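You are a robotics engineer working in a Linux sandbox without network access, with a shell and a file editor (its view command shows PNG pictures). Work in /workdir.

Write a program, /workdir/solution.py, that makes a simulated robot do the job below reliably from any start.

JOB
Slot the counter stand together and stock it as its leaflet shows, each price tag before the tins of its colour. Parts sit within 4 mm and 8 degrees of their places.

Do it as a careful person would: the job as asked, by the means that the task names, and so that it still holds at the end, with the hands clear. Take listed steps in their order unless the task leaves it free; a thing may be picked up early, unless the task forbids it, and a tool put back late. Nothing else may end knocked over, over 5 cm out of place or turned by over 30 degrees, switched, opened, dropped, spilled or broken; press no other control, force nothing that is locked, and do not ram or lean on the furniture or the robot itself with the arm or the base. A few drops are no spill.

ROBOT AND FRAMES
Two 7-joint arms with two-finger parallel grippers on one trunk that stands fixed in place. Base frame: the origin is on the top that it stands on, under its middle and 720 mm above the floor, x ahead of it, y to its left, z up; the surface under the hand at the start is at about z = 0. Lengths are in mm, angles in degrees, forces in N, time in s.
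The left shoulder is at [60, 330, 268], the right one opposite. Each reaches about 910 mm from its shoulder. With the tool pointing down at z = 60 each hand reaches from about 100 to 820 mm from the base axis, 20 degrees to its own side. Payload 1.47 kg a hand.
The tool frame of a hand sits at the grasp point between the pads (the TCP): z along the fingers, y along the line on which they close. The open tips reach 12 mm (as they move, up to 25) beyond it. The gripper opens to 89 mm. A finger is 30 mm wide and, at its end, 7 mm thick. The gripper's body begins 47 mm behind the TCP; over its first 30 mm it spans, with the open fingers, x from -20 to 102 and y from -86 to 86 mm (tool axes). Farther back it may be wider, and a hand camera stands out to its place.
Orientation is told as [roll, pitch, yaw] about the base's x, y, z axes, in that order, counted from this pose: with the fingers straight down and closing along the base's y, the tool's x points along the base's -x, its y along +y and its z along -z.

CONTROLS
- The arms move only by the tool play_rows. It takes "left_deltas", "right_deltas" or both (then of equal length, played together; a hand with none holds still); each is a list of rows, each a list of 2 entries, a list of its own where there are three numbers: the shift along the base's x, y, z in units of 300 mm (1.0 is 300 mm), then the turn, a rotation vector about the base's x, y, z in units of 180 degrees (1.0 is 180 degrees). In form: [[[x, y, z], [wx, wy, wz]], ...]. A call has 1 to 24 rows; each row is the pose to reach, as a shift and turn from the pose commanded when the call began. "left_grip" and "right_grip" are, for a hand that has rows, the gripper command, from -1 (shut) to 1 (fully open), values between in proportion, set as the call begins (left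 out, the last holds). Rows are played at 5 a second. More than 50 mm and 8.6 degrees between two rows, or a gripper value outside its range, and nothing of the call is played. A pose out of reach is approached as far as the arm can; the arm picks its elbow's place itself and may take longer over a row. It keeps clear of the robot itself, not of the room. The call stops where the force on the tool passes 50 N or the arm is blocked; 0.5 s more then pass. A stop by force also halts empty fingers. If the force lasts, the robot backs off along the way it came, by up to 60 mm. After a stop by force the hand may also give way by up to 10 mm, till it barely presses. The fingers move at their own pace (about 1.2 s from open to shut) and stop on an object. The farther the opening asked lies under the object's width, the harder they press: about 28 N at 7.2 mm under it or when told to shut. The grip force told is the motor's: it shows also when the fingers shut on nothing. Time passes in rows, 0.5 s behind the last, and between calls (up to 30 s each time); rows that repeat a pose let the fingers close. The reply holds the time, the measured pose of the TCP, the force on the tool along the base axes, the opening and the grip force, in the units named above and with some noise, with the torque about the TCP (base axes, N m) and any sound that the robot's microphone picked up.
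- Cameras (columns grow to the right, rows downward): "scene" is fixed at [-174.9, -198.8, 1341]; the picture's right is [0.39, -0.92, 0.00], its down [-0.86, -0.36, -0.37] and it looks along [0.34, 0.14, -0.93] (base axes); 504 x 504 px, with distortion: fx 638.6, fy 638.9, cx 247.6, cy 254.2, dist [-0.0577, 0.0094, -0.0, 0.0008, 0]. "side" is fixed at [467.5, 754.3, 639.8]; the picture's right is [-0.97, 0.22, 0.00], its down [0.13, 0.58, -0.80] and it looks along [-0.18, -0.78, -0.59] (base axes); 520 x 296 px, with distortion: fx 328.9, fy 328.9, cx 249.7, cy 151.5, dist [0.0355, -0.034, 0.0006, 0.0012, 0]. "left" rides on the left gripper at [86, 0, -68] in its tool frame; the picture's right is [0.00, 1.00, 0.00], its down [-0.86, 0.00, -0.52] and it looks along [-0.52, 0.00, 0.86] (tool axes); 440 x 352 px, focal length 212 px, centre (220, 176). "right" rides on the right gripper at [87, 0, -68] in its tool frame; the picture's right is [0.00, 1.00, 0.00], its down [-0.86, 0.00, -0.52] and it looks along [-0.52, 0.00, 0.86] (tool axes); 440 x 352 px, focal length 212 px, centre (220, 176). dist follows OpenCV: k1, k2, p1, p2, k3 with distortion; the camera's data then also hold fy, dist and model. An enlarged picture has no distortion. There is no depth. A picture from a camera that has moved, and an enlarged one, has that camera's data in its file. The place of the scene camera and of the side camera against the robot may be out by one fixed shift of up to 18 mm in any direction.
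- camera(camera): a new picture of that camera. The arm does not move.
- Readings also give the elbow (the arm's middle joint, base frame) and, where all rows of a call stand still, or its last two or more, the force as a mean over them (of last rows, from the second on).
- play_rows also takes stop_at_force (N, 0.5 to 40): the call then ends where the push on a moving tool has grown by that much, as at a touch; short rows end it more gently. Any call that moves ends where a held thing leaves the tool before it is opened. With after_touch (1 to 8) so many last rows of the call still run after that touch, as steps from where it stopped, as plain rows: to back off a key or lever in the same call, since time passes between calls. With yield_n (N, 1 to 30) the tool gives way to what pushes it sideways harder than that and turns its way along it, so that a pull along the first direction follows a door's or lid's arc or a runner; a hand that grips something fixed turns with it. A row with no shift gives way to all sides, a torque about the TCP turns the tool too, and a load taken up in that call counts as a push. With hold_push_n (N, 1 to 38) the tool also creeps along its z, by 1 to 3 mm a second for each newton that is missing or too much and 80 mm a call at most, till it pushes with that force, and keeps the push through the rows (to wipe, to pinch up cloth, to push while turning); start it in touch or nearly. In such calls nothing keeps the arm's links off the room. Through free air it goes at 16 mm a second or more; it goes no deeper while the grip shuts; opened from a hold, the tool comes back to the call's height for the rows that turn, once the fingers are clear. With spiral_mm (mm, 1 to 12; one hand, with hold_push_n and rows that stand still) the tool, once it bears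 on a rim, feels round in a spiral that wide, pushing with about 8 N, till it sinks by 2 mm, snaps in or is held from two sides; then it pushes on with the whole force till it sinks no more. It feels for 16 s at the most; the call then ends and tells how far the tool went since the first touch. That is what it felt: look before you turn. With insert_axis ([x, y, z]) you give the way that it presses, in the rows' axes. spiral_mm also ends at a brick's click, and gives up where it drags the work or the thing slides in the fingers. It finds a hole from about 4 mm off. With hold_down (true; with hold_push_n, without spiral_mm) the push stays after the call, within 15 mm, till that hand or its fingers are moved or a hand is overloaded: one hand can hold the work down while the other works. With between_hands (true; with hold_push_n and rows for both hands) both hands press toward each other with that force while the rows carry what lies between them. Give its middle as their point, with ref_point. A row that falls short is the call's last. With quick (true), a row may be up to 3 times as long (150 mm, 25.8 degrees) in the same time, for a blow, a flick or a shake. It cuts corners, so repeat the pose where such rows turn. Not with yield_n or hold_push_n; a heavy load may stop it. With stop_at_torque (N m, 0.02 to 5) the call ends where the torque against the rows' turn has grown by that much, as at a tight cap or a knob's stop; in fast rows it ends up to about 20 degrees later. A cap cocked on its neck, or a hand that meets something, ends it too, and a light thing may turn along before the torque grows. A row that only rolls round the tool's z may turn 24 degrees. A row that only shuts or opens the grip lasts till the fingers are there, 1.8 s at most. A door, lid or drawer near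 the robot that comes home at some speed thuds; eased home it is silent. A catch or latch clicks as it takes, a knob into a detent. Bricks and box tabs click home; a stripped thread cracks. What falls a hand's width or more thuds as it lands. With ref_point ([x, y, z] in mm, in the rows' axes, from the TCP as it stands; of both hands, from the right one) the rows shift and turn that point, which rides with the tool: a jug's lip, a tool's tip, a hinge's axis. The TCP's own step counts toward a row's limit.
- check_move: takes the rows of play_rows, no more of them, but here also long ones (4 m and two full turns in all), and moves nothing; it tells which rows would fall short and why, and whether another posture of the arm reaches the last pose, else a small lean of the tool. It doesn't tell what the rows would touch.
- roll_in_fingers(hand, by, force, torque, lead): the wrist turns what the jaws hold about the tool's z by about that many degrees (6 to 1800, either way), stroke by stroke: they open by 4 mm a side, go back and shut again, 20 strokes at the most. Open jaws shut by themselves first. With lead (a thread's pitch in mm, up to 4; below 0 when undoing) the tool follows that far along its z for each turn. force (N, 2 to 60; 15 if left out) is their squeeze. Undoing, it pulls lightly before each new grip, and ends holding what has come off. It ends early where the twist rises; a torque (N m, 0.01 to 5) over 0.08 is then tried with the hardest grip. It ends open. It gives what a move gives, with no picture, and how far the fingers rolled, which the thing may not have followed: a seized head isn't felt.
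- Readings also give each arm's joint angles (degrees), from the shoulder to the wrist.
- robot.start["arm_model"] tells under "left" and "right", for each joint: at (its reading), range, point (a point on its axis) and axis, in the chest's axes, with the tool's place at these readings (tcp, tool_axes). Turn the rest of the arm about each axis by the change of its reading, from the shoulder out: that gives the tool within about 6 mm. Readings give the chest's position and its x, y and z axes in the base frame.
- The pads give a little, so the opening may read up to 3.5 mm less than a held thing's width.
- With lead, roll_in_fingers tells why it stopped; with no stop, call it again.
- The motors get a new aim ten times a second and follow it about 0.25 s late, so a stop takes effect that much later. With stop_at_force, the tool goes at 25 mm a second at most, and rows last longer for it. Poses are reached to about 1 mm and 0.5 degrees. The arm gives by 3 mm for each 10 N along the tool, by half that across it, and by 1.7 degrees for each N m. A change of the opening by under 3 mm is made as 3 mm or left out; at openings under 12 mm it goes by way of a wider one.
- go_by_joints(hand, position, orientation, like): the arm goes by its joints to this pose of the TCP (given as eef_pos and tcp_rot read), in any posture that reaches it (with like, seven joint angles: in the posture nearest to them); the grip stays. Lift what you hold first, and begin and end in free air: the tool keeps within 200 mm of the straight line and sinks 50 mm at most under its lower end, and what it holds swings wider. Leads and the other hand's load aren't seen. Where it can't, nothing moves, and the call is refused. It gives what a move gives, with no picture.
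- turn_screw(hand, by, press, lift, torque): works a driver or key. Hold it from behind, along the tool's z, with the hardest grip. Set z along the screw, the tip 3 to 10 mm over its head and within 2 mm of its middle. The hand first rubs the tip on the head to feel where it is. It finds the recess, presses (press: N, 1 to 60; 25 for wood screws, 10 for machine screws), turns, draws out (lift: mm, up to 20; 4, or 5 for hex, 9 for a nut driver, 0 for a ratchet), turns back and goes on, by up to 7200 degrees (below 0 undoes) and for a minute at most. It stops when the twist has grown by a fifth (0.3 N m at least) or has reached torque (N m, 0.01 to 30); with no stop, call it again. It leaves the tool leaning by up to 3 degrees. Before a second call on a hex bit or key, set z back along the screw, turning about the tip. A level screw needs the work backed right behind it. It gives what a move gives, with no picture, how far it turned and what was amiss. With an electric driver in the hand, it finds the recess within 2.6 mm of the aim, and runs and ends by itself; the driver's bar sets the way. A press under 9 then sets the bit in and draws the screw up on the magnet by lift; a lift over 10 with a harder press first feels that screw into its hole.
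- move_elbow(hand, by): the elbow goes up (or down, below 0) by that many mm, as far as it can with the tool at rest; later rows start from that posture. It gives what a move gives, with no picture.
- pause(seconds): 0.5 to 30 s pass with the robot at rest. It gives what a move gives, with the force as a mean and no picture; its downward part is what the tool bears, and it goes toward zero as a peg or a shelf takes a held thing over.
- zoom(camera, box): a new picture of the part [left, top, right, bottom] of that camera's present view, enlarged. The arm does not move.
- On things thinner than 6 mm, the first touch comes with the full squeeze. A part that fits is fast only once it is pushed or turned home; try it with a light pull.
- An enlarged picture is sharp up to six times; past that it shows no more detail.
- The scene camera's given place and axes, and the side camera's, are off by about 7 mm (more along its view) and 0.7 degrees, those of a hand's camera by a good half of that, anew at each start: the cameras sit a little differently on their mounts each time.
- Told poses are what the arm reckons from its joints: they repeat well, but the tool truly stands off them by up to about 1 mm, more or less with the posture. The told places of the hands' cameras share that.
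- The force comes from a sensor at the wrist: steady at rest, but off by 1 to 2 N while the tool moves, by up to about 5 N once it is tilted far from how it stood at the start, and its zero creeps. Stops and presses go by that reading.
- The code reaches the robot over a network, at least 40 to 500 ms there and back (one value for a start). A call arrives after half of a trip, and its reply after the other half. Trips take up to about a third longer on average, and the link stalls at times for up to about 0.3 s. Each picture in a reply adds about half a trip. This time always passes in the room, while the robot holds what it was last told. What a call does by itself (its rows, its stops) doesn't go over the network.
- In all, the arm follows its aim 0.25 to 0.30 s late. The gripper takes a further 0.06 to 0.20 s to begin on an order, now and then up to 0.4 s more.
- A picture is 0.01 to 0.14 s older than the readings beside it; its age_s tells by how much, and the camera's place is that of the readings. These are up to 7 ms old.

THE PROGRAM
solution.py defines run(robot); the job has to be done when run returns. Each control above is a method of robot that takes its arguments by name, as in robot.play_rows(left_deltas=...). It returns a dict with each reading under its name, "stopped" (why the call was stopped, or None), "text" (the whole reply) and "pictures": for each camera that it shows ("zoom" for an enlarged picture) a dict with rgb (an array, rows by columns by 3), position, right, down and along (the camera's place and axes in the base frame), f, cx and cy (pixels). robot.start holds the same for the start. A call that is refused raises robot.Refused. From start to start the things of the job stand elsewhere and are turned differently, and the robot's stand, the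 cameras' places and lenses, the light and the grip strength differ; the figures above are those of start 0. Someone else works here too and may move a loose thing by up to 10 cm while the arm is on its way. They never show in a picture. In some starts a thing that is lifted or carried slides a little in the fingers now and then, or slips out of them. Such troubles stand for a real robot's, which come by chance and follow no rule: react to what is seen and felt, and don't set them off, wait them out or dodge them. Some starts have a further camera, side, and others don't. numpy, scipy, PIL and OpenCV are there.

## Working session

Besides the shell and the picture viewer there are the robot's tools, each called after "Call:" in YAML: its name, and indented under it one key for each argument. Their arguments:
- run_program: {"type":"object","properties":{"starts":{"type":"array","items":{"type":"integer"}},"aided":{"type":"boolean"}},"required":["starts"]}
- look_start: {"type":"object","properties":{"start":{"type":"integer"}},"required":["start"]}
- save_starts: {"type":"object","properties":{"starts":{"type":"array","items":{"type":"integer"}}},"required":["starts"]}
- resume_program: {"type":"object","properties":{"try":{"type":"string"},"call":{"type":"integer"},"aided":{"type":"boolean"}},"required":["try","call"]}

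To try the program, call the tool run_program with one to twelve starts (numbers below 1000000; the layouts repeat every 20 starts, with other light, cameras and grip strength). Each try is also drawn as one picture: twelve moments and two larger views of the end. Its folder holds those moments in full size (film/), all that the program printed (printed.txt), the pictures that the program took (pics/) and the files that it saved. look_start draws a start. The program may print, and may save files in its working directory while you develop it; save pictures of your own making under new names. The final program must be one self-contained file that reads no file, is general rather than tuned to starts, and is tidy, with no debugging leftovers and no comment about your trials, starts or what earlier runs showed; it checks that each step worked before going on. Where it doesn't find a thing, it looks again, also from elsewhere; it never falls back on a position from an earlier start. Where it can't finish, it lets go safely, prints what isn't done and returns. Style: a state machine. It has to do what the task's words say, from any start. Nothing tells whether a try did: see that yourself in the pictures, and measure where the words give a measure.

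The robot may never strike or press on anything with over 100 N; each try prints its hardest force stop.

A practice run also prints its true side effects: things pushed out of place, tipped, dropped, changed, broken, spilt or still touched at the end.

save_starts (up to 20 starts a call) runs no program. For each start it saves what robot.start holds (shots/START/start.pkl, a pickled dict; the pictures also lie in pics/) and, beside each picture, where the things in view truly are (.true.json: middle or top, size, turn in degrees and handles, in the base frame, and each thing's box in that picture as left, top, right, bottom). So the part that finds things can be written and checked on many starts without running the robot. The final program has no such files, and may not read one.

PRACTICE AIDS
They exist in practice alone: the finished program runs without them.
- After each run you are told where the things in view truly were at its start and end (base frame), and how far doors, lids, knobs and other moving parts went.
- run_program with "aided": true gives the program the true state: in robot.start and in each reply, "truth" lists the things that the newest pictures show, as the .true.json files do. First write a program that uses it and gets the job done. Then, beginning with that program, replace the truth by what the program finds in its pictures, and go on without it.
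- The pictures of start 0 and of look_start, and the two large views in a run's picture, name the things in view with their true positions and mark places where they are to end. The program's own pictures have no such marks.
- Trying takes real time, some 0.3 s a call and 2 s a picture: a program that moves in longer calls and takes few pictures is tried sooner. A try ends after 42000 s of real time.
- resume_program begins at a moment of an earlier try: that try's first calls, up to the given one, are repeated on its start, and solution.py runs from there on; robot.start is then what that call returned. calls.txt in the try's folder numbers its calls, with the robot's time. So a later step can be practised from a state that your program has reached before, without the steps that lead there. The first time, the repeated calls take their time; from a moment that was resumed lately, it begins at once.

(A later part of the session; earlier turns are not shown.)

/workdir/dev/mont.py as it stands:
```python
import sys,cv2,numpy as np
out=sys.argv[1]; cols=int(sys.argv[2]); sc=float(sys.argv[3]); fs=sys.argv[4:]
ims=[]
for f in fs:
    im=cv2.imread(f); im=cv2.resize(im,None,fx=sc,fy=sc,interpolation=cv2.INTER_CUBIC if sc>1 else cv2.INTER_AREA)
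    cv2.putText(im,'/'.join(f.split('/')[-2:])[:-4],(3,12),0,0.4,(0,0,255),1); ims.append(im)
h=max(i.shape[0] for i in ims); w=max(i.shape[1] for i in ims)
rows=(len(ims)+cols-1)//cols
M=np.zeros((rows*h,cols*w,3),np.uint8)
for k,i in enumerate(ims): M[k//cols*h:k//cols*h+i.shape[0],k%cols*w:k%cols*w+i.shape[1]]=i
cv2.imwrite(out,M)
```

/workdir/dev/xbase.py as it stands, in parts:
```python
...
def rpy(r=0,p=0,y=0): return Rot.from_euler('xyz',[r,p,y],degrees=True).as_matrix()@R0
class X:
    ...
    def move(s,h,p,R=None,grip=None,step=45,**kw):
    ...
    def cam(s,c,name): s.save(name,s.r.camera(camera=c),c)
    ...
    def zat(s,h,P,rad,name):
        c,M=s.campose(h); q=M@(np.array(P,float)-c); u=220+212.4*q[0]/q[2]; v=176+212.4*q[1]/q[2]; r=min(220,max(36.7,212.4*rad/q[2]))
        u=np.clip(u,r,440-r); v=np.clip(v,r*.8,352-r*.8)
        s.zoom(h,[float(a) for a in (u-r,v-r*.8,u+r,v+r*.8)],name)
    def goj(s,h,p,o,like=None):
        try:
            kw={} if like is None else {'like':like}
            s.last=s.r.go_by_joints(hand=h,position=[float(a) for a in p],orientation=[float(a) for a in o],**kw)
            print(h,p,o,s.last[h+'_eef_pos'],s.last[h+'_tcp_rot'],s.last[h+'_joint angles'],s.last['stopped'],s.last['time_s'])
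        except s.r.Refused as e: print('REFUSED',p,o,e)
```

Call:
run_program:
  starts: [0]
  aided: true

```text
start 0: the program ran to its end; ended at 95 s after 75 calls; force stops 0; side effects: none; picture: runs/004_start0/film.png
truly, at the start (base frame, mm): stand foot middle [317.0, -1.0, 27.0], turned -88.0 degrees; sloping side board middle [318.0, 286.0, 65.0], turned -89.0 degrees; sloping side board middle [362.0, 287.0, 65.0], turned -89.0 degrees; low front board middle [230.0, 285.0, 28.0], turned -89.0 degrees; middle board middle [274.0, 286.0, 32.0], turned -89.0 degrees; header board middle [406.0, 288.0, 86.0], turned -89.0 degrees; strawberry price tag middle [216.0, -348.0, 26.0], turned -91.0 degrees; strawberry wafer tin middle [284.0, -273.0, 52.0], turned -91.0 degrees; strawberry wafer tin middle [358.0, -350.0, 52.0], turned -91.0 degrees; pandan price tag middle [218.0, -196.0, 26.0], turned -91.0 degrees; pandan wafer tin middle [283.0, -349.0, 52.0], turned -91.0 degrees; pandan wafer tin middle [360.0, -198.0, 52.0], turned -91.0 degrees; vanilla price tag middle [217.0, -272.0, 26.0], turned -91.0 degrees; vanilla wafer tin middle [285.0, -197.0, 52.0], turned -91.0 degrees; vanilla wafer tin middle [359.0, -274.0, 52.0], turned -91.0 degrees; strawberry wafer multipack middle [501.0, -406.0, 257.0], turned 87.0 degrees
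truly, at the end (base frame, mm): stand foot middle [317.0, -1.0, 27.0], turned -88.0 degrees; sloping side board middle [318.0, 282.0, 65.0], turned -89.0 degrees; sloping side board middle [362.0, 281.0, 65.0], turned -89.0 degrees; low front board middle [230.0, 285.0, 28.0], turned -89.0 degrees; middle board middle [274.0, 283.0, 32.0], turned -89.0 degrees; header board middle [410.0, 282.0, 86.0], turned -89.0 degrees; strawberry price tag middle [216.0, -348.0, 26.0], turned -91.0 degrees; strawberry wafer tin middle [284.0, -273.0, 52.0], turned -91.0 degrees; strawberry wafer tin middle [358.0, -350.0, 52.0], turned -91.0 degrees; pandan price tag middle [218.0, -196.0, 26.0], turned -91.0 degrees; pandan wafer tin middle [283.0, -349.0, 52.0], turned -91.0 degrees; pandan wafer tin middle [360.0, -198.0, 52.0], turned -91.0 degrees; vanilla price tag middle [217.0, -272.0, 26.0], turned -91.0 degrees; vanilla wafer tin middle [285.0, -197.0, 52.0], turned -91.0 degrees; vanilla wafer tin middle [359.0, -274.0, 52.0], turned -91.0 degrees; board rack middle [318.0, 286.0, 13.0], turned -89.0 degrees
truly, parts that move: cardboard liner flap turns from 0 (shut) to 93 (open) degrees: 93 at the start, 93 to 93 on the way, 93 at the end
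right [200, -100, 300] [0, -55, 0] [200.3, -100.0, 299.8] [0.0, -54.9, -0.1] [63.9, -58.2, 30.1, 160.0, -31.4, 69.1, -87.1] None 9.5
side [318.4, 285.6, 78.0] [12.8, -25.8, -3.6, 169.4, -2.8, 36.0, -77.3] 26.2
4.9 27.1 [-0.3, 0.3, -0.1]
4.9 26.9 [0.2, 0.0, -0.8] [0.01, 0.02, -0.01]
front [230.6, 285.2, 36.4] [58.4, -87.4, -82.0, 181.0, -82.1, 87.2, -29.6] 26.9
13.6 27.7 [-1.3, -0.4, 0.3]
17.1 28.0 [0.1, -0.3, -5.2] [0.03, 0.53, 0.0]
STOP stopped in row 1 (left hand): the force on the tool changed by as much as was asked; the commanded pose now lies on the row's line, as far along as the tool got
STOP stopped in row 1 (left hand): the force on the tool changed by as much as was asked; the commanded pose now lies on the row's line, as far along as the tool got
mid [274.2, 285.7, 54.7] [70.3, -86.4, -78.5, 171.9, -78.7, 87.7, -26.4] 26.2
5.2 26.4 [1.9, 0.4, -0.3]
4.9 26.3 [0.0, -0.1, -0.3] [0.02, 0.0, 0.0]
head [405.8, 287.9, 151.0] [91.7, -72.0, -69.4, 142.4, -63.2, 87.5, -32.5] 26.9
4.9 26.9 [0.2, -0.1, 0.1]
4.9 27.4 [0.1, 0.1, -1.4] [0.0, 0.0, 0.0]
time_s: 94.8
left_eef_pos: [406.0, 287.6, 260.3]
left_tcp_rot: [-0.4, 0.0, 91.1]
left_ft_force: [-0.3, 0.3, -0.2]
left_ft_torque: [-0.04, -0.05, -0.01]
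left_finger_gap: 26.9
left_gripper_force: 0.1
left_joint angles: [92.6, -66.0, -55.5, 131.0, -49.7, 96.9, -35.1]
left_elbow: [115.1, 583.0, 414.1]
right_eef_pos: [200.2, -99.8, 299.8]
right_tcp_rot: [-0.1, -54.9, -0.1]
right_ft_force: [0.1, 0.1, 0.5]
right_ft_torque: [-0.03, 0.09, -0.01]
right_finger_gap: 88.9
right_gripper_force: 0.0
right_joint angles: [63.9, -58.1, 30.1, 160.0, -31.4, 69.2, -87.0]
right_elbow: [-62.0, -520.1, 461.1]
left joints allow a turn about the tool's z of: [160.0, -250.0]
chest position: [0.1, -0.0, 267.9]
chest axes: [[1.0, 0.0, 0.0], [0.0, 1.0, 0.0], [0.0, 0.0, 1.0]]
```

```bash
cd /workdir; python3 dev/mont.py my/m.png 6 0.75 $(ls runs/004_start0/*_*.png | sort)
```

```text
(no output)
```

View /workdir/my/m.png

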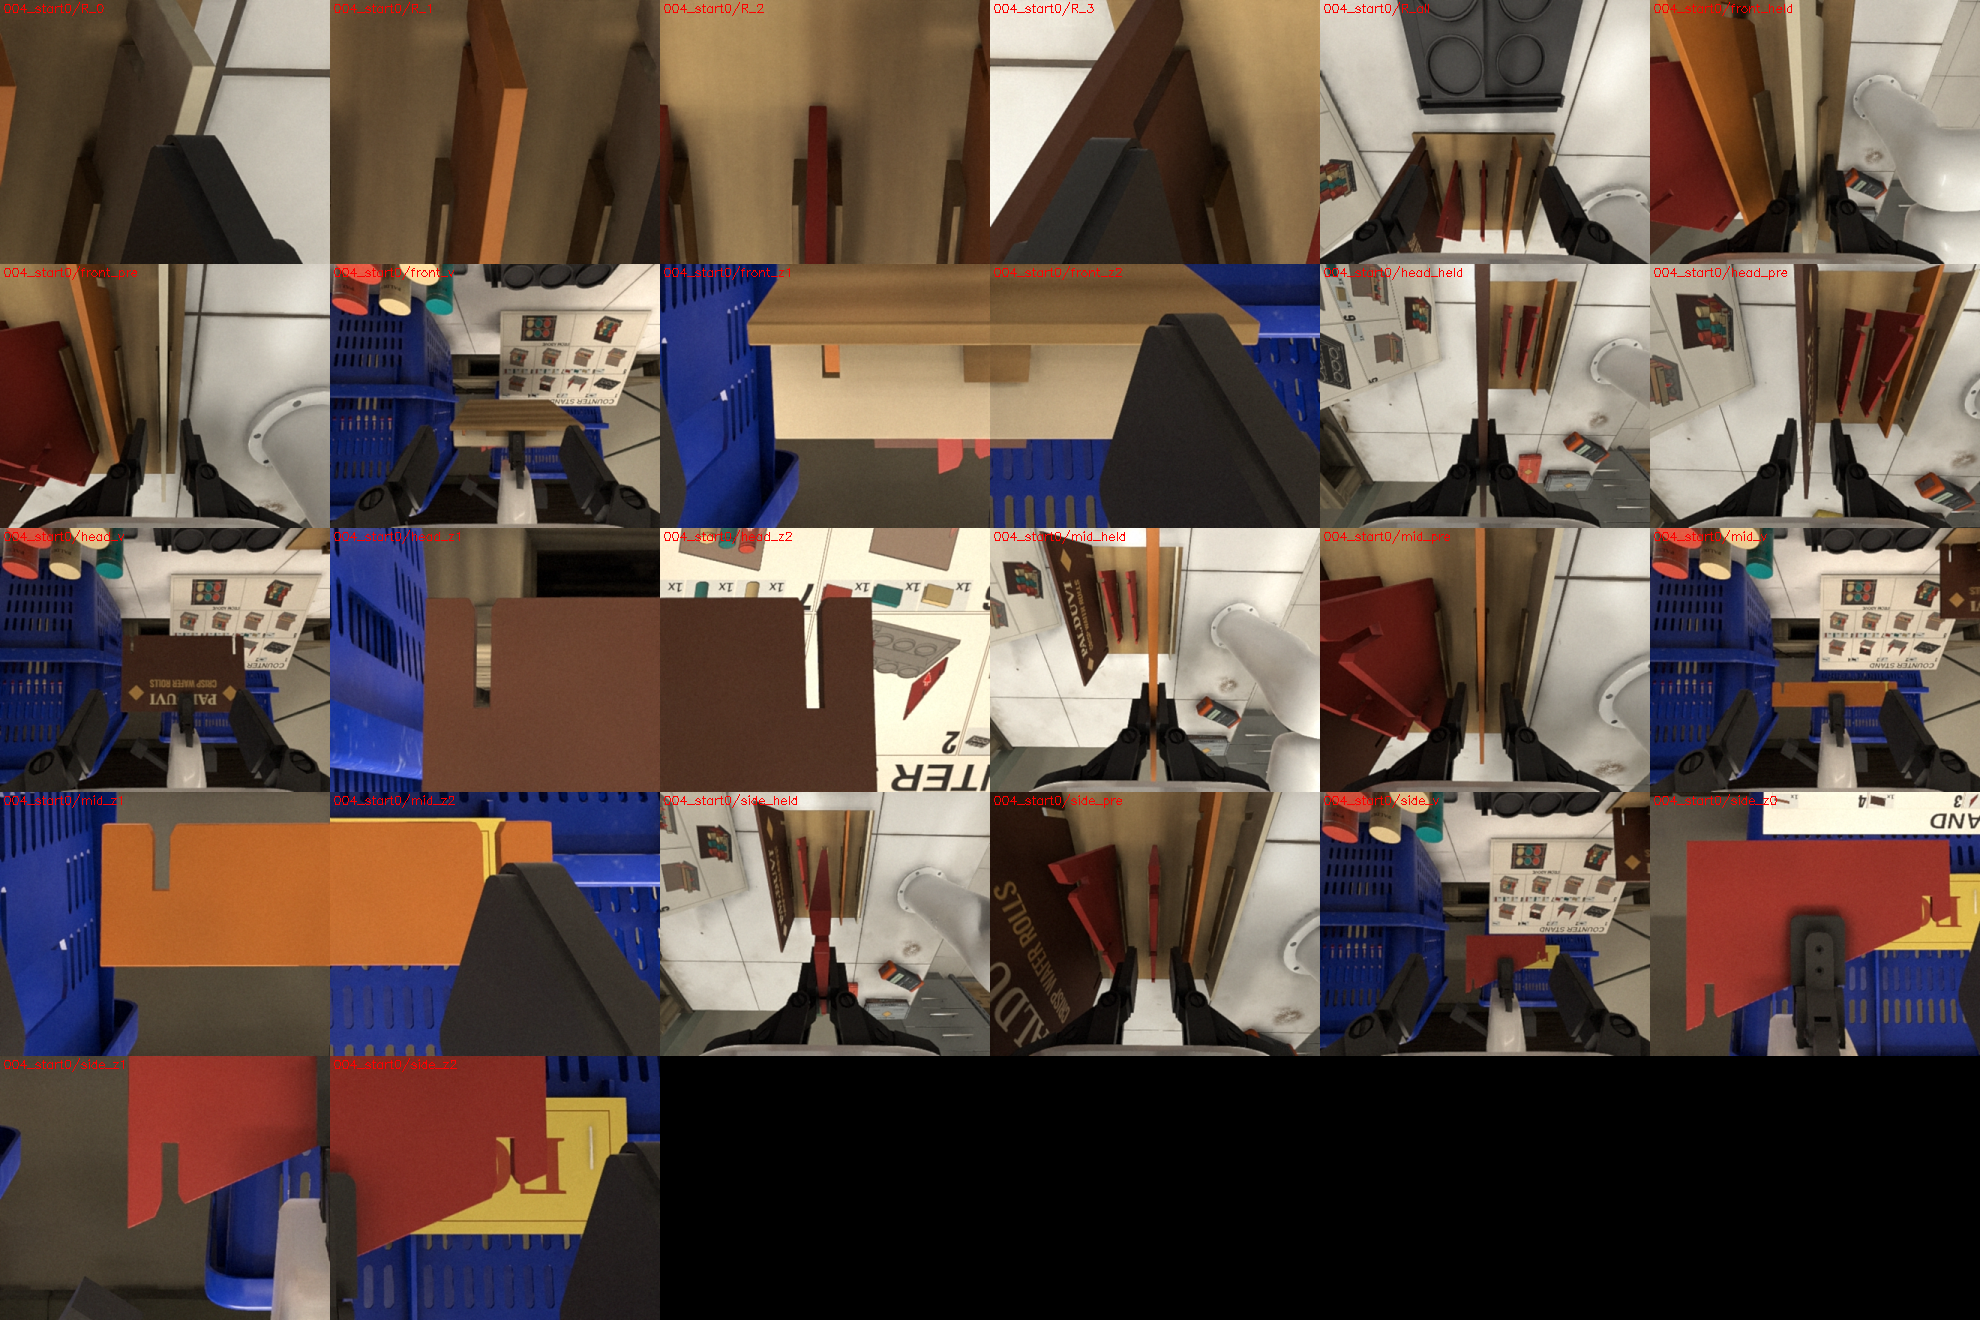

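```bash
cd /workdir; cat > dev/rect.py <<'EOF'
import pickle,numpy as np,cv2
def proj(p,P):
    q=(np.asarray(P,float)-p['position'])@np.array([p['right'],p['down'],p['along']]).T
    return np.stack([p['cx']+p['f']*q[...,0]/q[...,2],p['cy']+p['f']*q[...,1]/q[...,2]],-1)
def load(f): return pickle.load(open(f,'rb'))[0]
def rect(p,O,U,V,ur,vr,s,grid=10,gamma=1):
    us=np.arange(ur[0],ur[1],1/s); vs=np.arange(vr[1],vr[0],-1/s)
    P=np.array(O)+us[None,:,None]*np.array(U)+vs[:,None,None]*np.array(V)
    m=(proj(p,P)-0.5).astype(np.float32)
    im=cv2.remap(p['rgb'],m[...,0],m[...,1],cv2.INTER_CUBIC)
    im=(255*(im/255.)**gamma).astype(np.uint8)
    o=im.copy()
    for u in np.arange(np.ceil(ur[0]/grid)*grid,ur[1],grid):
        c=int(round((u-ur[0])*s)); cv2.line(o,(c,0),(c,len(vs)),(0,255,0),1)
    for v in np.arange(np.ceil(vr[0]/grid)*grid,vr[1],grid):
        r=int(round((vr[1]-v)*s)); cv2.line(o,(0,r),(len(us),r),(0,255,0),1)
    im=cv2.addWeighted(im,.75,o,.25,0)
    for u in np.arange(np.ceil(ur[0]/grid)*grid,ur[1],grid):
        c=int(round((u-ur[0])*s)); cv2.putText(im,f'{u:g}',(c-8,10),0,.35,(0,255,255),1)
    for v in np.arange(np.ceil(vr[0]/grid)*grid,vr[1],grid):
        r=int(round((vr[1]-v)*s)); cv2.putText(im,f'{v:g}',(0,r+3),0,.35,(0,255,255),1)
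    return im
def stack(ims,cols,out):
    h=max(i.shape[0] for i in ims); w=max(i.shape[1] for i in ims)
    rows=(len(ims)+cols-1)//cols
    M=np.zeros((rows*h,cols*w,3),np.uint8)
    for k,i in enumerate(ims): M[k//cols*h:k//cols*h+i.shape[0],k%cols*w:k%cols*w+i.shape[1]]=i
    cv2.imwrite(out,M[:,:,::-1])
EOF
cat > /tmp/a.py <<'EOF'
import sys; sys.path.insert(0,'dev')
from rect import *
U=[-np.sin(np.radians(1)),np.cos(np.radians(1)),0]; O=[417.5,-60,340]; V=[0,0,1]
d='runs/004_start0/'
ims=[rect(load(d+'side_z0.pkl'),O,U,V,(-90,90),(-80,55),4),rect(load(d+'side_z1.pkl'),O,U,V,(-90,-30),(0,50),10,5),rect(load(d+'side_z2.pkl'),O,U,V,(30,90),(-55,-5),10,5),
rect(load(d+'head_z1.pkl'),O,U,V,(-135,-75),(-150,-100),10,5),rect(load(d+'head_z2.pkl'),O,U,V,(75,135),(-150,-100),10,5),rect(load(d+'mid_z1.pkl'),O,U,V,(-135,-75),(-50,4),10,5)]
stack(ims,3,'my/m.png')
EOF
python3 /tmp/a.py
cat dev/xbase.py > solution.py; cat >> solution.py <<'EOF'
def run(robot):
    x=X(robot)
    x.move('right',[250,-520,400])
    x.move('left',[350,100,340],rpy(0,0,89))
    x.move('left',[218,-196,200],rpy(0,0,89),grip=-0.3)
    x.move('left',[218,-196,80],rpy(0,0,89))
    x.cam('left','t_pre')
    x.zat('left',[218,-196,26],30,'t_z0'); x.zat('left',[218,-272,26],30,'t_z1');x.zat('left',[218,-234,16],30,'t_z2')
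    r=x.move('left',[218,-196,47],rpy(0,0,89),stop_at_force=5)
    r=x.move('left',[218,-196,47],rpy(0,0,89),grip=-1); print(r['left_finger_gap'],r['left_gripper_force'],r['left_ft_force'])
    r=x.move('left',[218,-196,52],rpy(0,0,89)); print(r['left_finger_gap'],r['left_gripper_force'],r['left_ft_force'])
    r=x.move('left',[218,-196,90],rpy(0,0,89))
    x.zat('left',[218,-196,16],30,'t_z3')
    r=x.move('left',[218,-196,200],rpy(0,0,89)); print(r['left_finger_gap'],r['left_gripper_force'],r['left_ft_force'])
    x.zat('left',[218,-196,180],30,'t_held')
    x.move('left',[420,-60,340],rpy(0,0,90))
    x.goj('right',[200,-100,300],[0,-58.8,0])
    x.move('left',[290,-100,285],rpy(0,0,90))
    x.zat('right',[290,-100,270],20,'t_v1')
    x.zat('right',[290,-100,340],130,'t_w1')
    x.move('left',[290,-100,285],rpy(0,0,180))
    x.zat('right',[290,-100,270],20,'t_v2')
    x.zat('right',[290,-100,340],130,'t_w2')
    x.move('left',[290,-100,285],rpy(0,0,270))
    x.zat('right',[290,-100,270],20,'t_v3')
    x.move('left',[290,-100,285],rpy(0,0,180))
    x.move('left',[420,-60,340],rpy(0,0,90))
    x.goj('right',[250,-520,400],[0,0,0])
    x.move('left',[218,-196,200],rpy(0,0,89))
    x.move('left',[218,-196,80],rpy(0,0,89))
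    r=x.move('left',[218,-196,44],rpy(0,0,89),stop_at_force=5); print(r['left_eef_pos'],r['left_ft_force'])
    x.move('left',r['left_eef_pos'],rpy(0,0,89),grip=-0.3)
    x.move('left',[218,-196,200],rpy(0,0,89))
    x.move('left',[420,-60,340],rpy(0,0,180))
    x.goj('right',[200,-100,300],[0,-58.8,0])
    for g in (-1,-0.5,0,0.5,1):
        x.move('left',[330,-100,255],rpy(0,0,180),grip=g); r=x.last=robot.pause(seconds=1); print(g,r['left_finger_gap'],r['left_eef_pos'])
        x.zat('right',[330,-100,285],90,f'g_{g}')
    x.move('left',[450,-100,200],rpy(0,0,180)); x.zat('right',[450,-100,300],200,'h_1')
    x.move('left',[450,-100,200],rpy(0,0,270)); x.zat('right',[450,-100,300],200,'h_2')
    print(x.last['text'])
EOF
```

```text
(no output)
```

View /workdir/my/m.png

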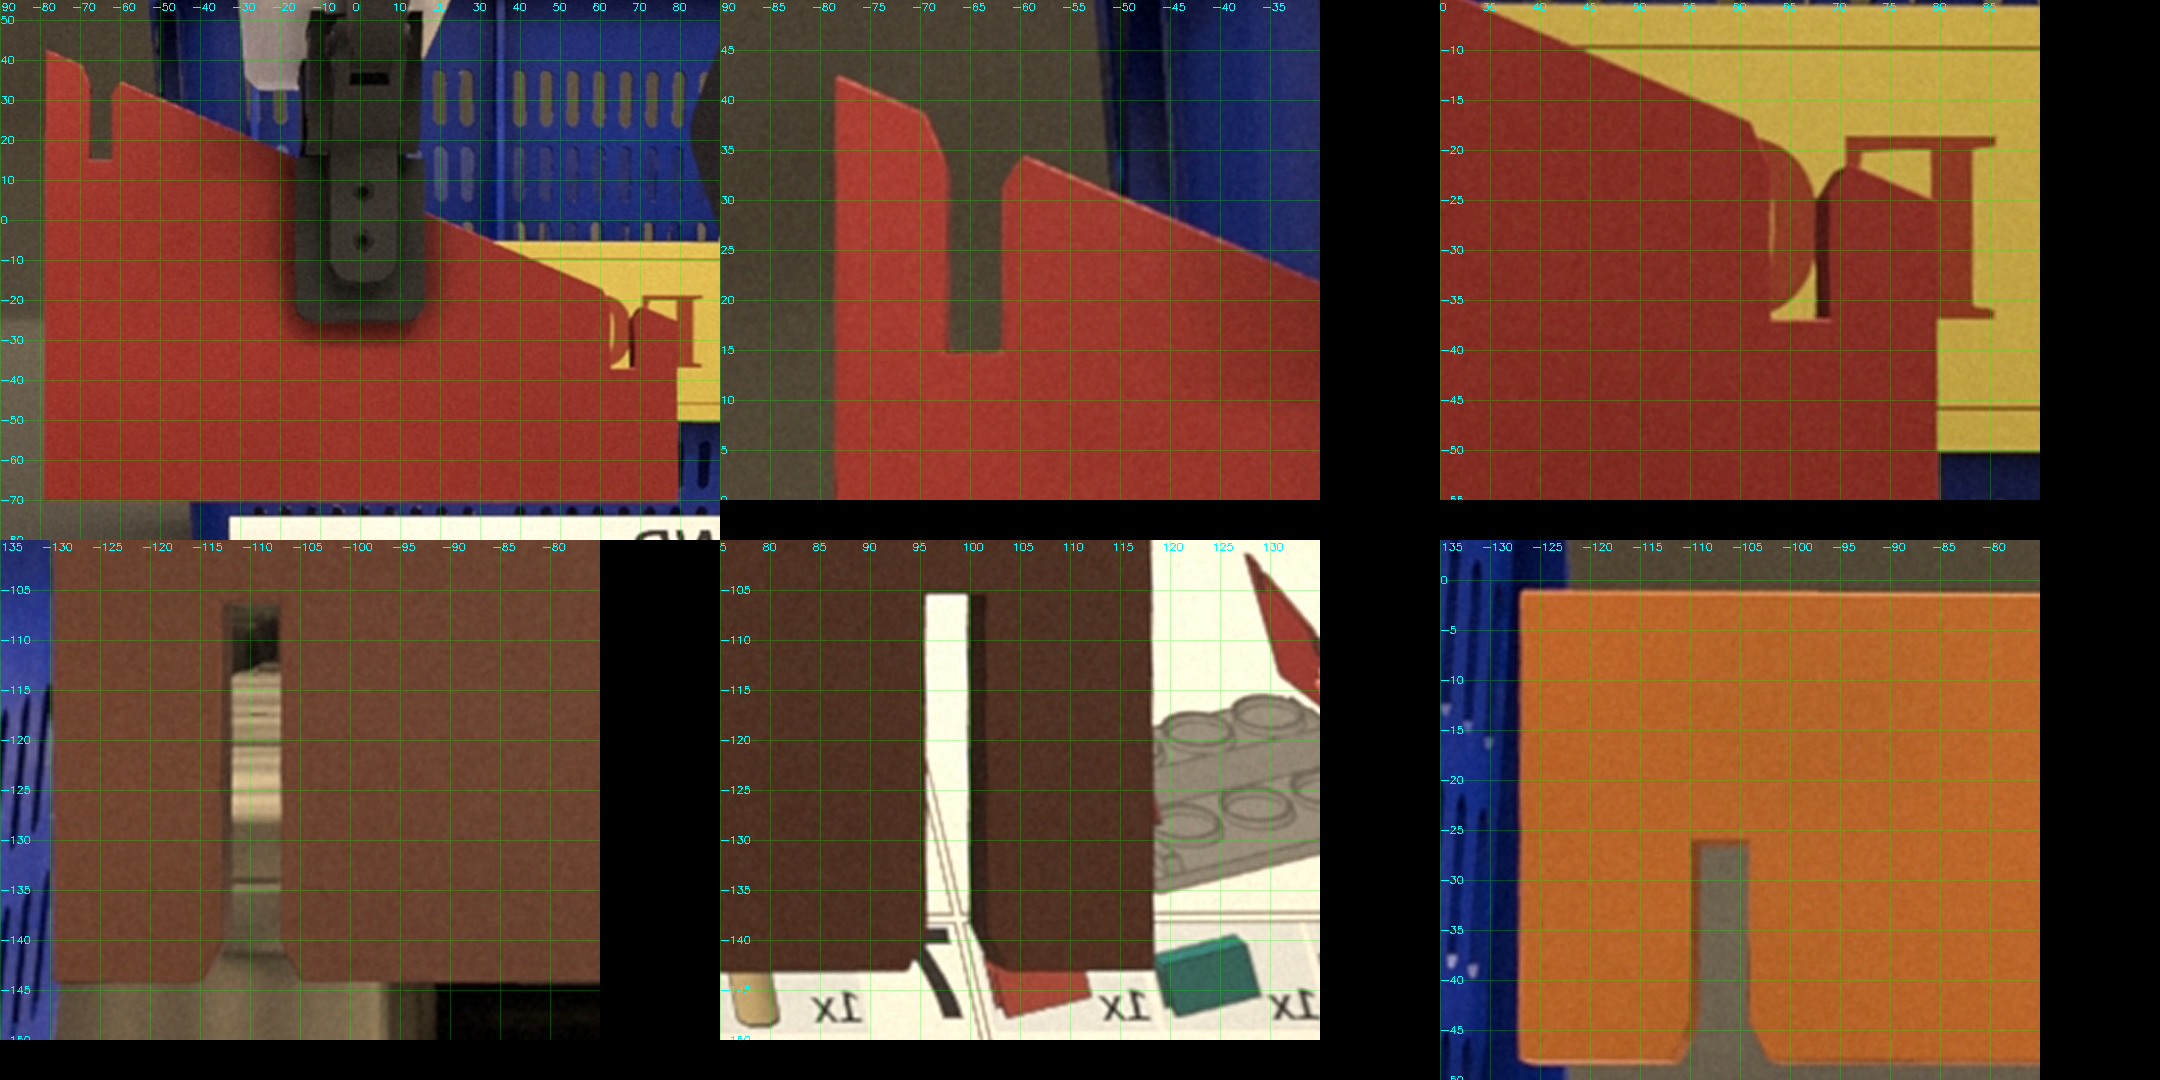

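Call:
run_program:
  starts: [0]
  aided: true

```text
start 0: the program ran to its end; ended at 75 s after 54 calls; force stops 0; side effects: none; picture: runs/005_start0/film.png
truly, at the start (base frame, mm): stand foot middle [317.0, -1.0, 27.0], turned -88.0 degrees; sloping side board middle [318.0, 286.0, 65.0], turned -89.0 degrees; sloping side board middle [362.0, 287.0, 65.0], turned -89.0 degrees; low front board middle [230.0, 285.0, 28.0], turned -89.0 degrees; middle board middle [274.0, 286.0, 32.0], turned -89.0 degrees; header board middle [406.0, 288.0, 86.0], turned -89.0 degrees; strawberry price tag middle [216.0, -348.0, 26.0], turned -91.0 degrees; strawberry wafer tin middle [284.0, -273.0, 52.0], turned -91.0 degrees; strawberry wafer tin middle [358.0, -350.0, 52.0], turned -91.0 degrees; pandan price tag middle [218.0, -196.0, 26.0], turned -91.0 degrees; pandan wafer tin middle [283.0, -349.0, 52.0], turned -91.0 degrees; pandan wafer tin middle [360.0, -198.0, 52.0], turned -91.0 degrees; vanilla price tag middle [217.0, -272.0, 26.0], turned -91.0 degrees; vanilla wafer tin middle [285.0, -197.0, 52.0], turned -91.0 degrees; vanilla wafer tin middle [359.0, -274.0, 52.0], turned -91.0 degrees; strawberry wafer multipack middle [501.0, -406.0, 257.0], turned 87.0 degrees
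truly, at the end (base frame, mm): stand foot middle [317.0, -1.0, 27.0], turned -88.0 degrees; sloping side board middle [318.0, 286.0, 65.0], turned -89.0 degrees; sloping side board middle [362.0, 287.0, 65.0], turned -89.0 degrees; low front board middle [230.0, 285.0, 28.0], turned -89.0 degrees; middle board middle [274.0, 286.0, 32.0], turned -89.0 degrees; header board middle [406.0, 288.0, 86.0], turned -89.0 degrees; strawberry price tag middle [216.0, -348.0, 26.0], turned -91.0 degrees; strawberry wafer tin middle [284.0, -273.0, 52.0], turned -91.0 degrees; strawberry wafer tin middle [358.0, -350.0, 52.0], turned -91.0 degrees; pandan price tag middle [218.0, -196.0, 26.0], turned -91.0 degrees; pandan wafer tin middle [283.0, -349.0, 52.0], turned -91.0 degrees; pandan wafer tin middle [360.0, -198.0, 52.0], turned -91.0 degrees; vanilla price tag middle [217.0, -272.0, 26.0], turned -91.0 degrees; vanilla wafer tin middle [287.0, -199.0, 52.0], turned -93.0 degrees; vanilla wafer tin middle [359.0, -274.0, 52.0], turned -91.0 degrees; cardboard liner flap middle [642.0, -300.0, 220.0], turned to 93.0 degrees (shut 0.0, open 93.0)
truly, parts that move: cardboard liner flap turns from 0 (shut) to 93 (open) degrees: 93 at the start, 93 to 93 on the way, 93 at the end
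STOP stopped in row 1 (left hand): the force on the tool changed by as much as was asked; the commanded pose now lies on the row's line, as far along as the tool got
0.0 21.1 [-4.5, 1.7, 25.0]
0.0 20.8 [-8.9, 3.0, 43.4]
0.0 21.0 [-0.1, 0.0, 0.0]
right [200, -100, 300] [0, -58.8, 0] [200.1, -99.9, 300.1] [-0.3, -58.9, 0.0] [57.5, -62.3, 37.8, 161.6, -27.6, 65.8, -89.6] None 20.6
right [250, -520, 400] [0, 0, 0] [250.6, -520.5, 400.1] [0.1, 0.1, -0.1] [-116.6, -55.7, 33.8, 118.6, 29.0, 109.6, 94.6] None 39.2
[307.7, -135.1, 248.1] [-0.1, 0.1, -0.4]
right [200, -100, 300] [0, -58.8, 0] [199.8, -100.1, 299.8] [0.2, -59.0, -0.2] [66.1, -57.3, 31.5, 161.0, -35.0, 70.2, -82.6] None 53.3
-1 0.0 [330.1, -100.0, 255.7]
-0.5 22.0 [330.4, -100.0, 254.7]
0 44.8 [330.2, -100.4, 254.8]
0.5 66.8 [329.9, -99.5, 254.8]
1 88.9 [330.2, -100.0, 256.0]
time_s: 75.1
left_eef_pos: [450.5, -100.2, 199.9]
left_tcp_rot: [0.2, 0.0, -89.9]
left_ft_force: [0.1, 0.2, -0.2]
left_ft_torque: [-0.03, 0.0, 0.0]
left_finger_gap: 88.9
left_gripper_force: 0.0
left_joint angles: [15.6, 27.7, 40.2, 91.6, -19.1, 67.6, 150.0]
left_elbow: [216.1, 251.1, 509.1]
right_eef_pos: [200.0, -100.1, 300.1]
right_tcp_rot: [0.4, -59.0, -0.5]
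right_ft_force: [0.0, 0.2, 0.5]
right_ft_torque: [-0.03, 0.09, -0.03]
right_finger_gap: 88.9
right_gripper_force: 0.1
right_joint angles: [66.0, -57.3, 31.4, 161.0, -35.0, 70.2, -82.5]
right_elbow: [-55.9, -522.1, 464.0]
left joints allow a turn about the tool's z of: [350.0, -30.0]
chest position: [0.1, -0.0, 267.9]
chest axes: [[1.0, 0.0, 0.0], [0.0, 1.0, 0.0], [0.0, 0.0, 1.0]]
```

```bash
cd /workdir; python3 dev/mont.py my/m2.png 5 0.9 $(ls runs/005_start0/*_*.png | sort)
```

```text
(no output)
```

View /workdir/my/m2.png

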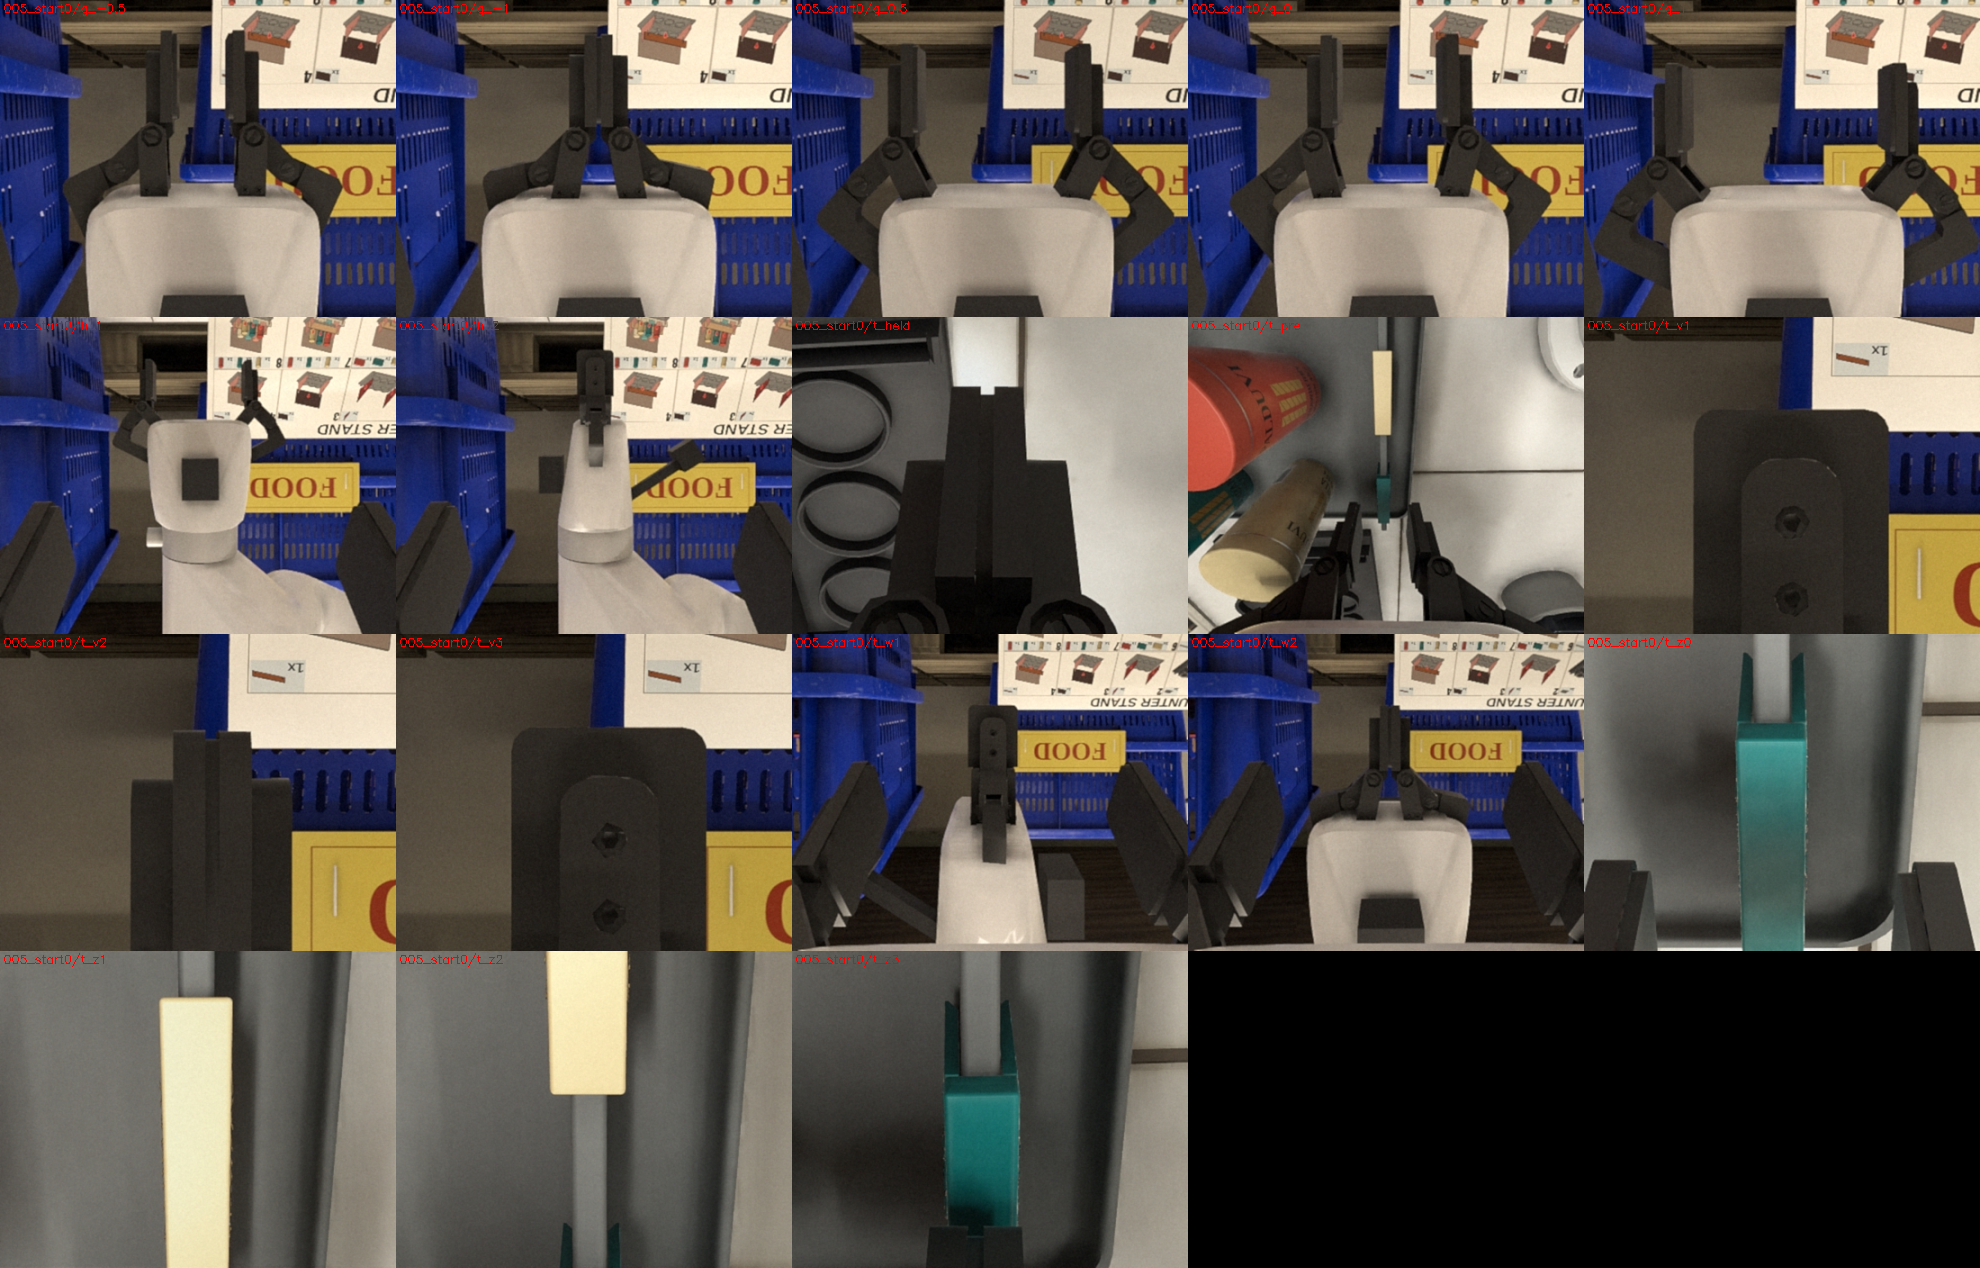

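```bash
cd /workdir; cat > /tmp/a.py <<'EOF'
import sys; sys.path.insert(0,'dev')
from rect import *
U=[0,1,0]; V=[0,0,1]
d='runs/005_start0/'
ims=[rect(load(d+f'g_{g}.pkl'),[322,-100,z],U,V,(-90,90),(-35,85),3.7,gamma=.6) for g,z in ((-1,255.7),(-0.5,254.7),(0,254.8),(0.5,254.8),(1,256))]
ims+=[rect(load(d+'t_v2.pkl'),[275,-100,285],U,V,(-25,25),(-30,3),13,5,gamma=.6),rect(load(d+'h_1.pkl'),[440,-100,200],U,V,(-130,130),(-30,230),1.8,20,gamma=.6),rect(load(d+'h_2.pkl'),[440,-100,200],U,V,(-130,130),(-30,230),1.8,20,gamma=.6),rect(load(d+'t_v1.pkl'),[283,-100,285],U,V,(-25,25),(-30,3),13,5,gamma=.6)]
stack(ims,3,'my/m.png')
EOF
python3 /tmp/a.py
```

```text
(no output)
```

View /workdir/my/m.png

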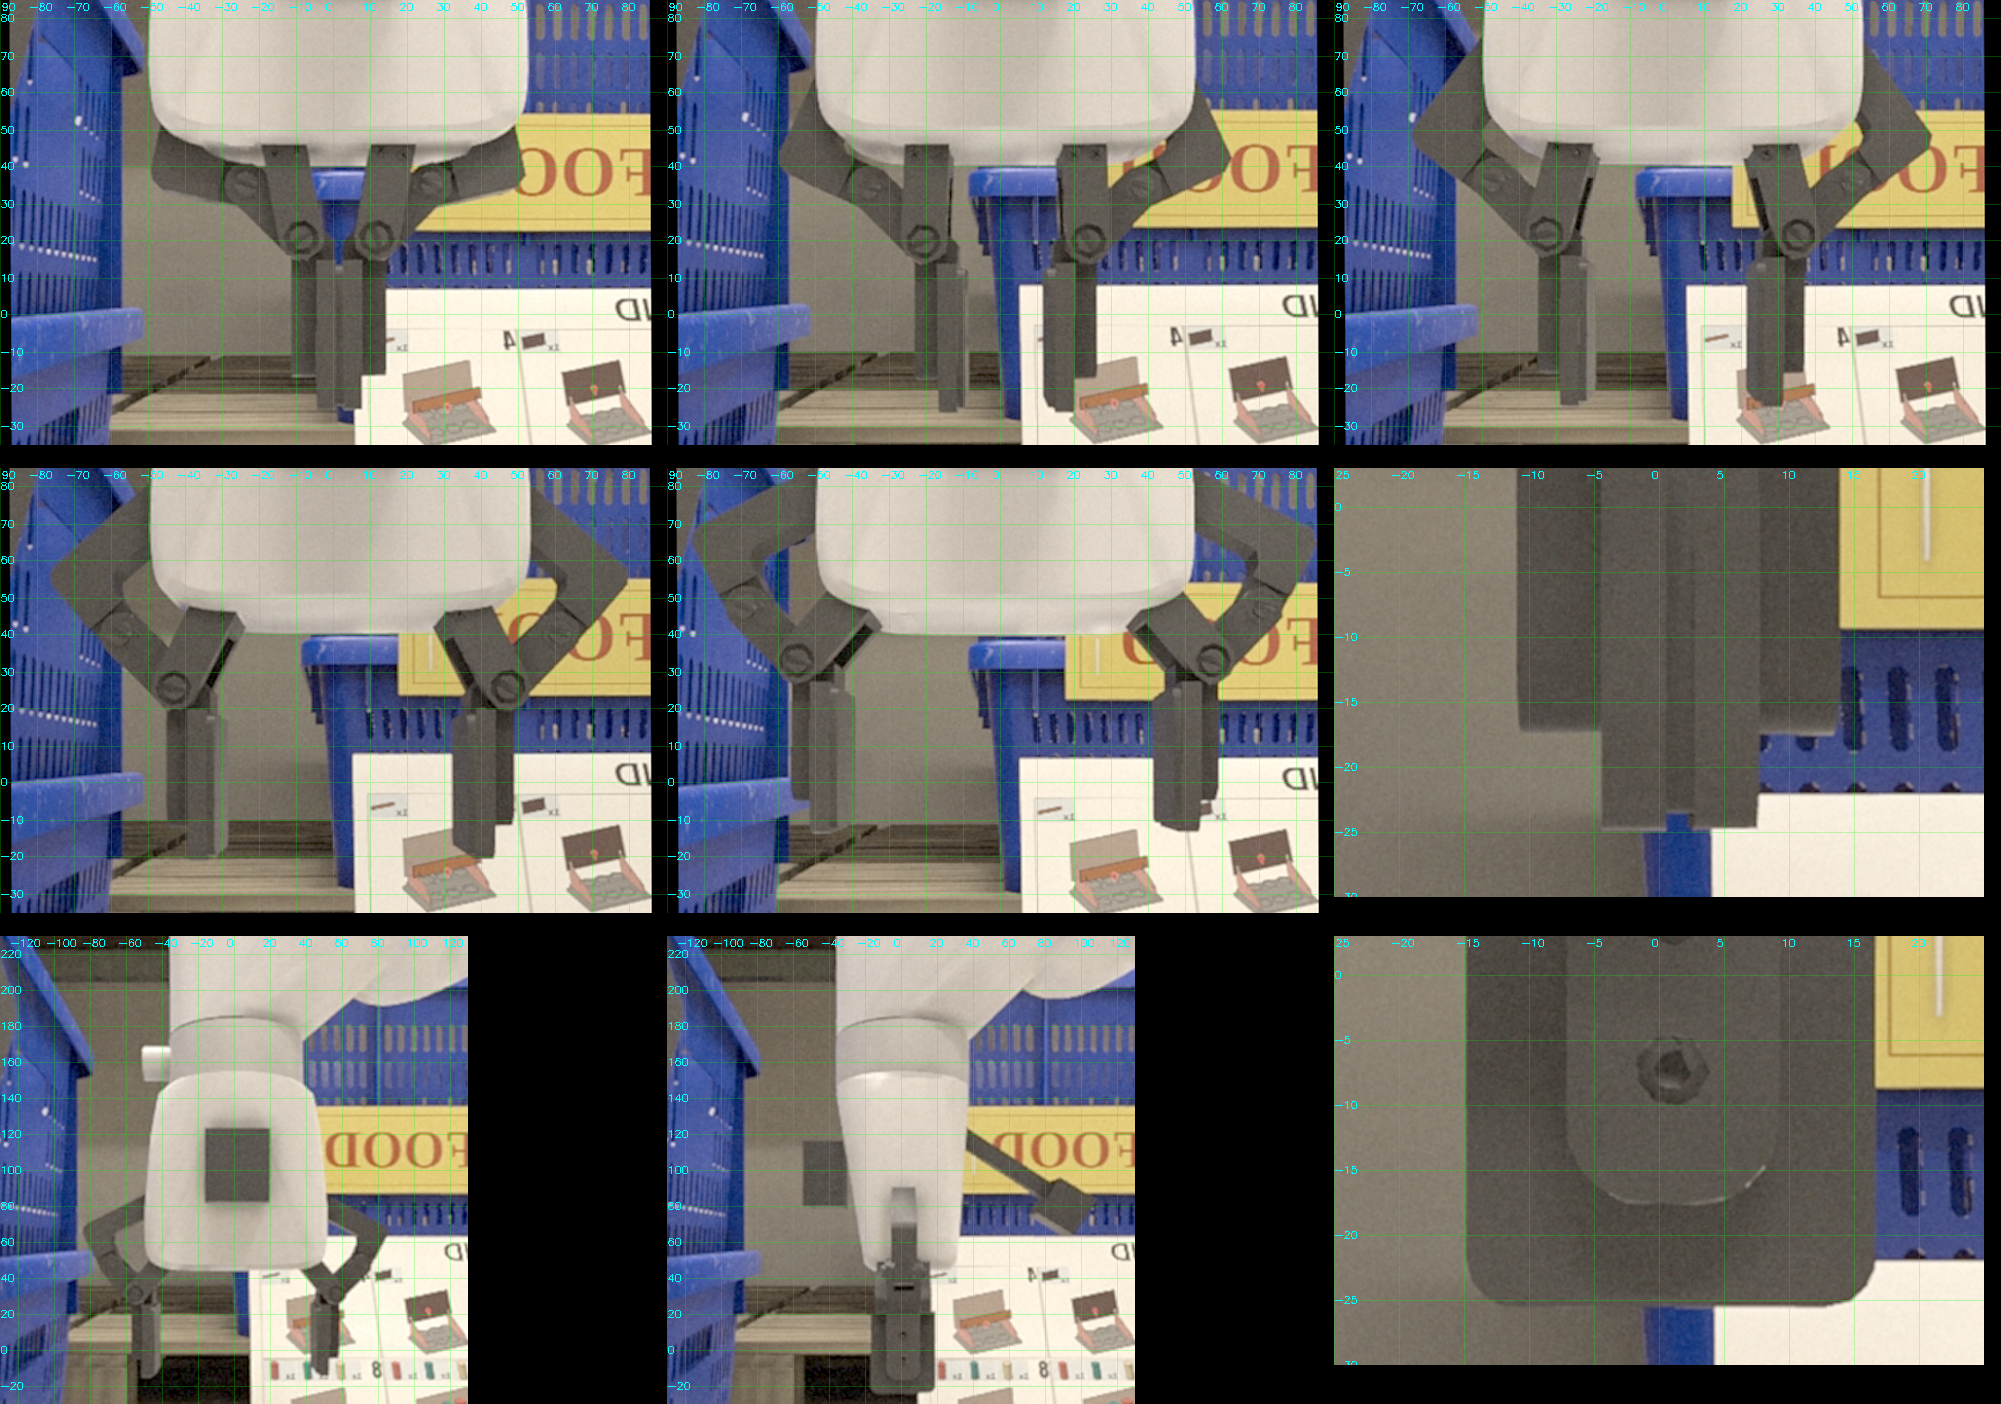

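```bash
cd /workdir; cat dev/xbase.py > solution.py; cat >> solution.py <<'EOF'
def run(robot):
    x=X(robot)
    t=time.time()
    x.move('right',[250,-400,480])
    x.move('left',[350,200,480],rpy(0,0,60))
    print('real',time.time()-t); t=time.time()
    x.goj('right',[60,-630,480],[0,0,90],like=[-90,0,0,110,0,70,0])
    x.goj('left',[60,630,480],[0,0,-90],like=[-90,0,0,110,0,70,0])
    print('real',time.time()-t); t=time.time()
    x.cam('scene','e_scene'); x.cam('side','e_side')
    x.cam('left','e_l0'); x.cam('right','e_r0')
    print('real',time.time()-t); t=time.time()
    for i,(p,o) in enumerate([([330,50,400],[0,-35,-90]),([230,0,400],[0,-35,-60]),([500,50,450],[0,-20,-90]),([300,130,330],[0,-15,-150]),([300,0,330],[0,0,180]),([50,200,400],[0,-15,-90])]):
        x.goj('left',p,o,like=[30,0,0,110,0,70,90])
        x.cam('left',f'e_l{i+1}')
    x.goj('left',[60,630,480],[0,0,-90],like=[-90,0,0,110,0,70,0])
    for i,(p,o) in enumerate([([330,-100,480],[0,-25,90]),([300,-50,400],[0,-20,30]),([300,-350,560],[0,10,0])]):
        x.goj('right',p,o,like=[30,0,0,110,0,70,0])
        x.cam('right',f'e_r{i+1}')
    t=time.time()
    r=robot.check_move(right_deltas=[[[0,1,0],[0,0,0.5]],[[-0.9,1.1,-1],[0,0,0.5]],[[0,4,0],[0,0,0]]]); print(r)
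    r=robot.check_move(right_deltas=[[[0,1,0],[0,0,0.2]]]); print(r)
    print('real',time.time()-t); t=time.time()
EOF
```

```text
(no output)
```

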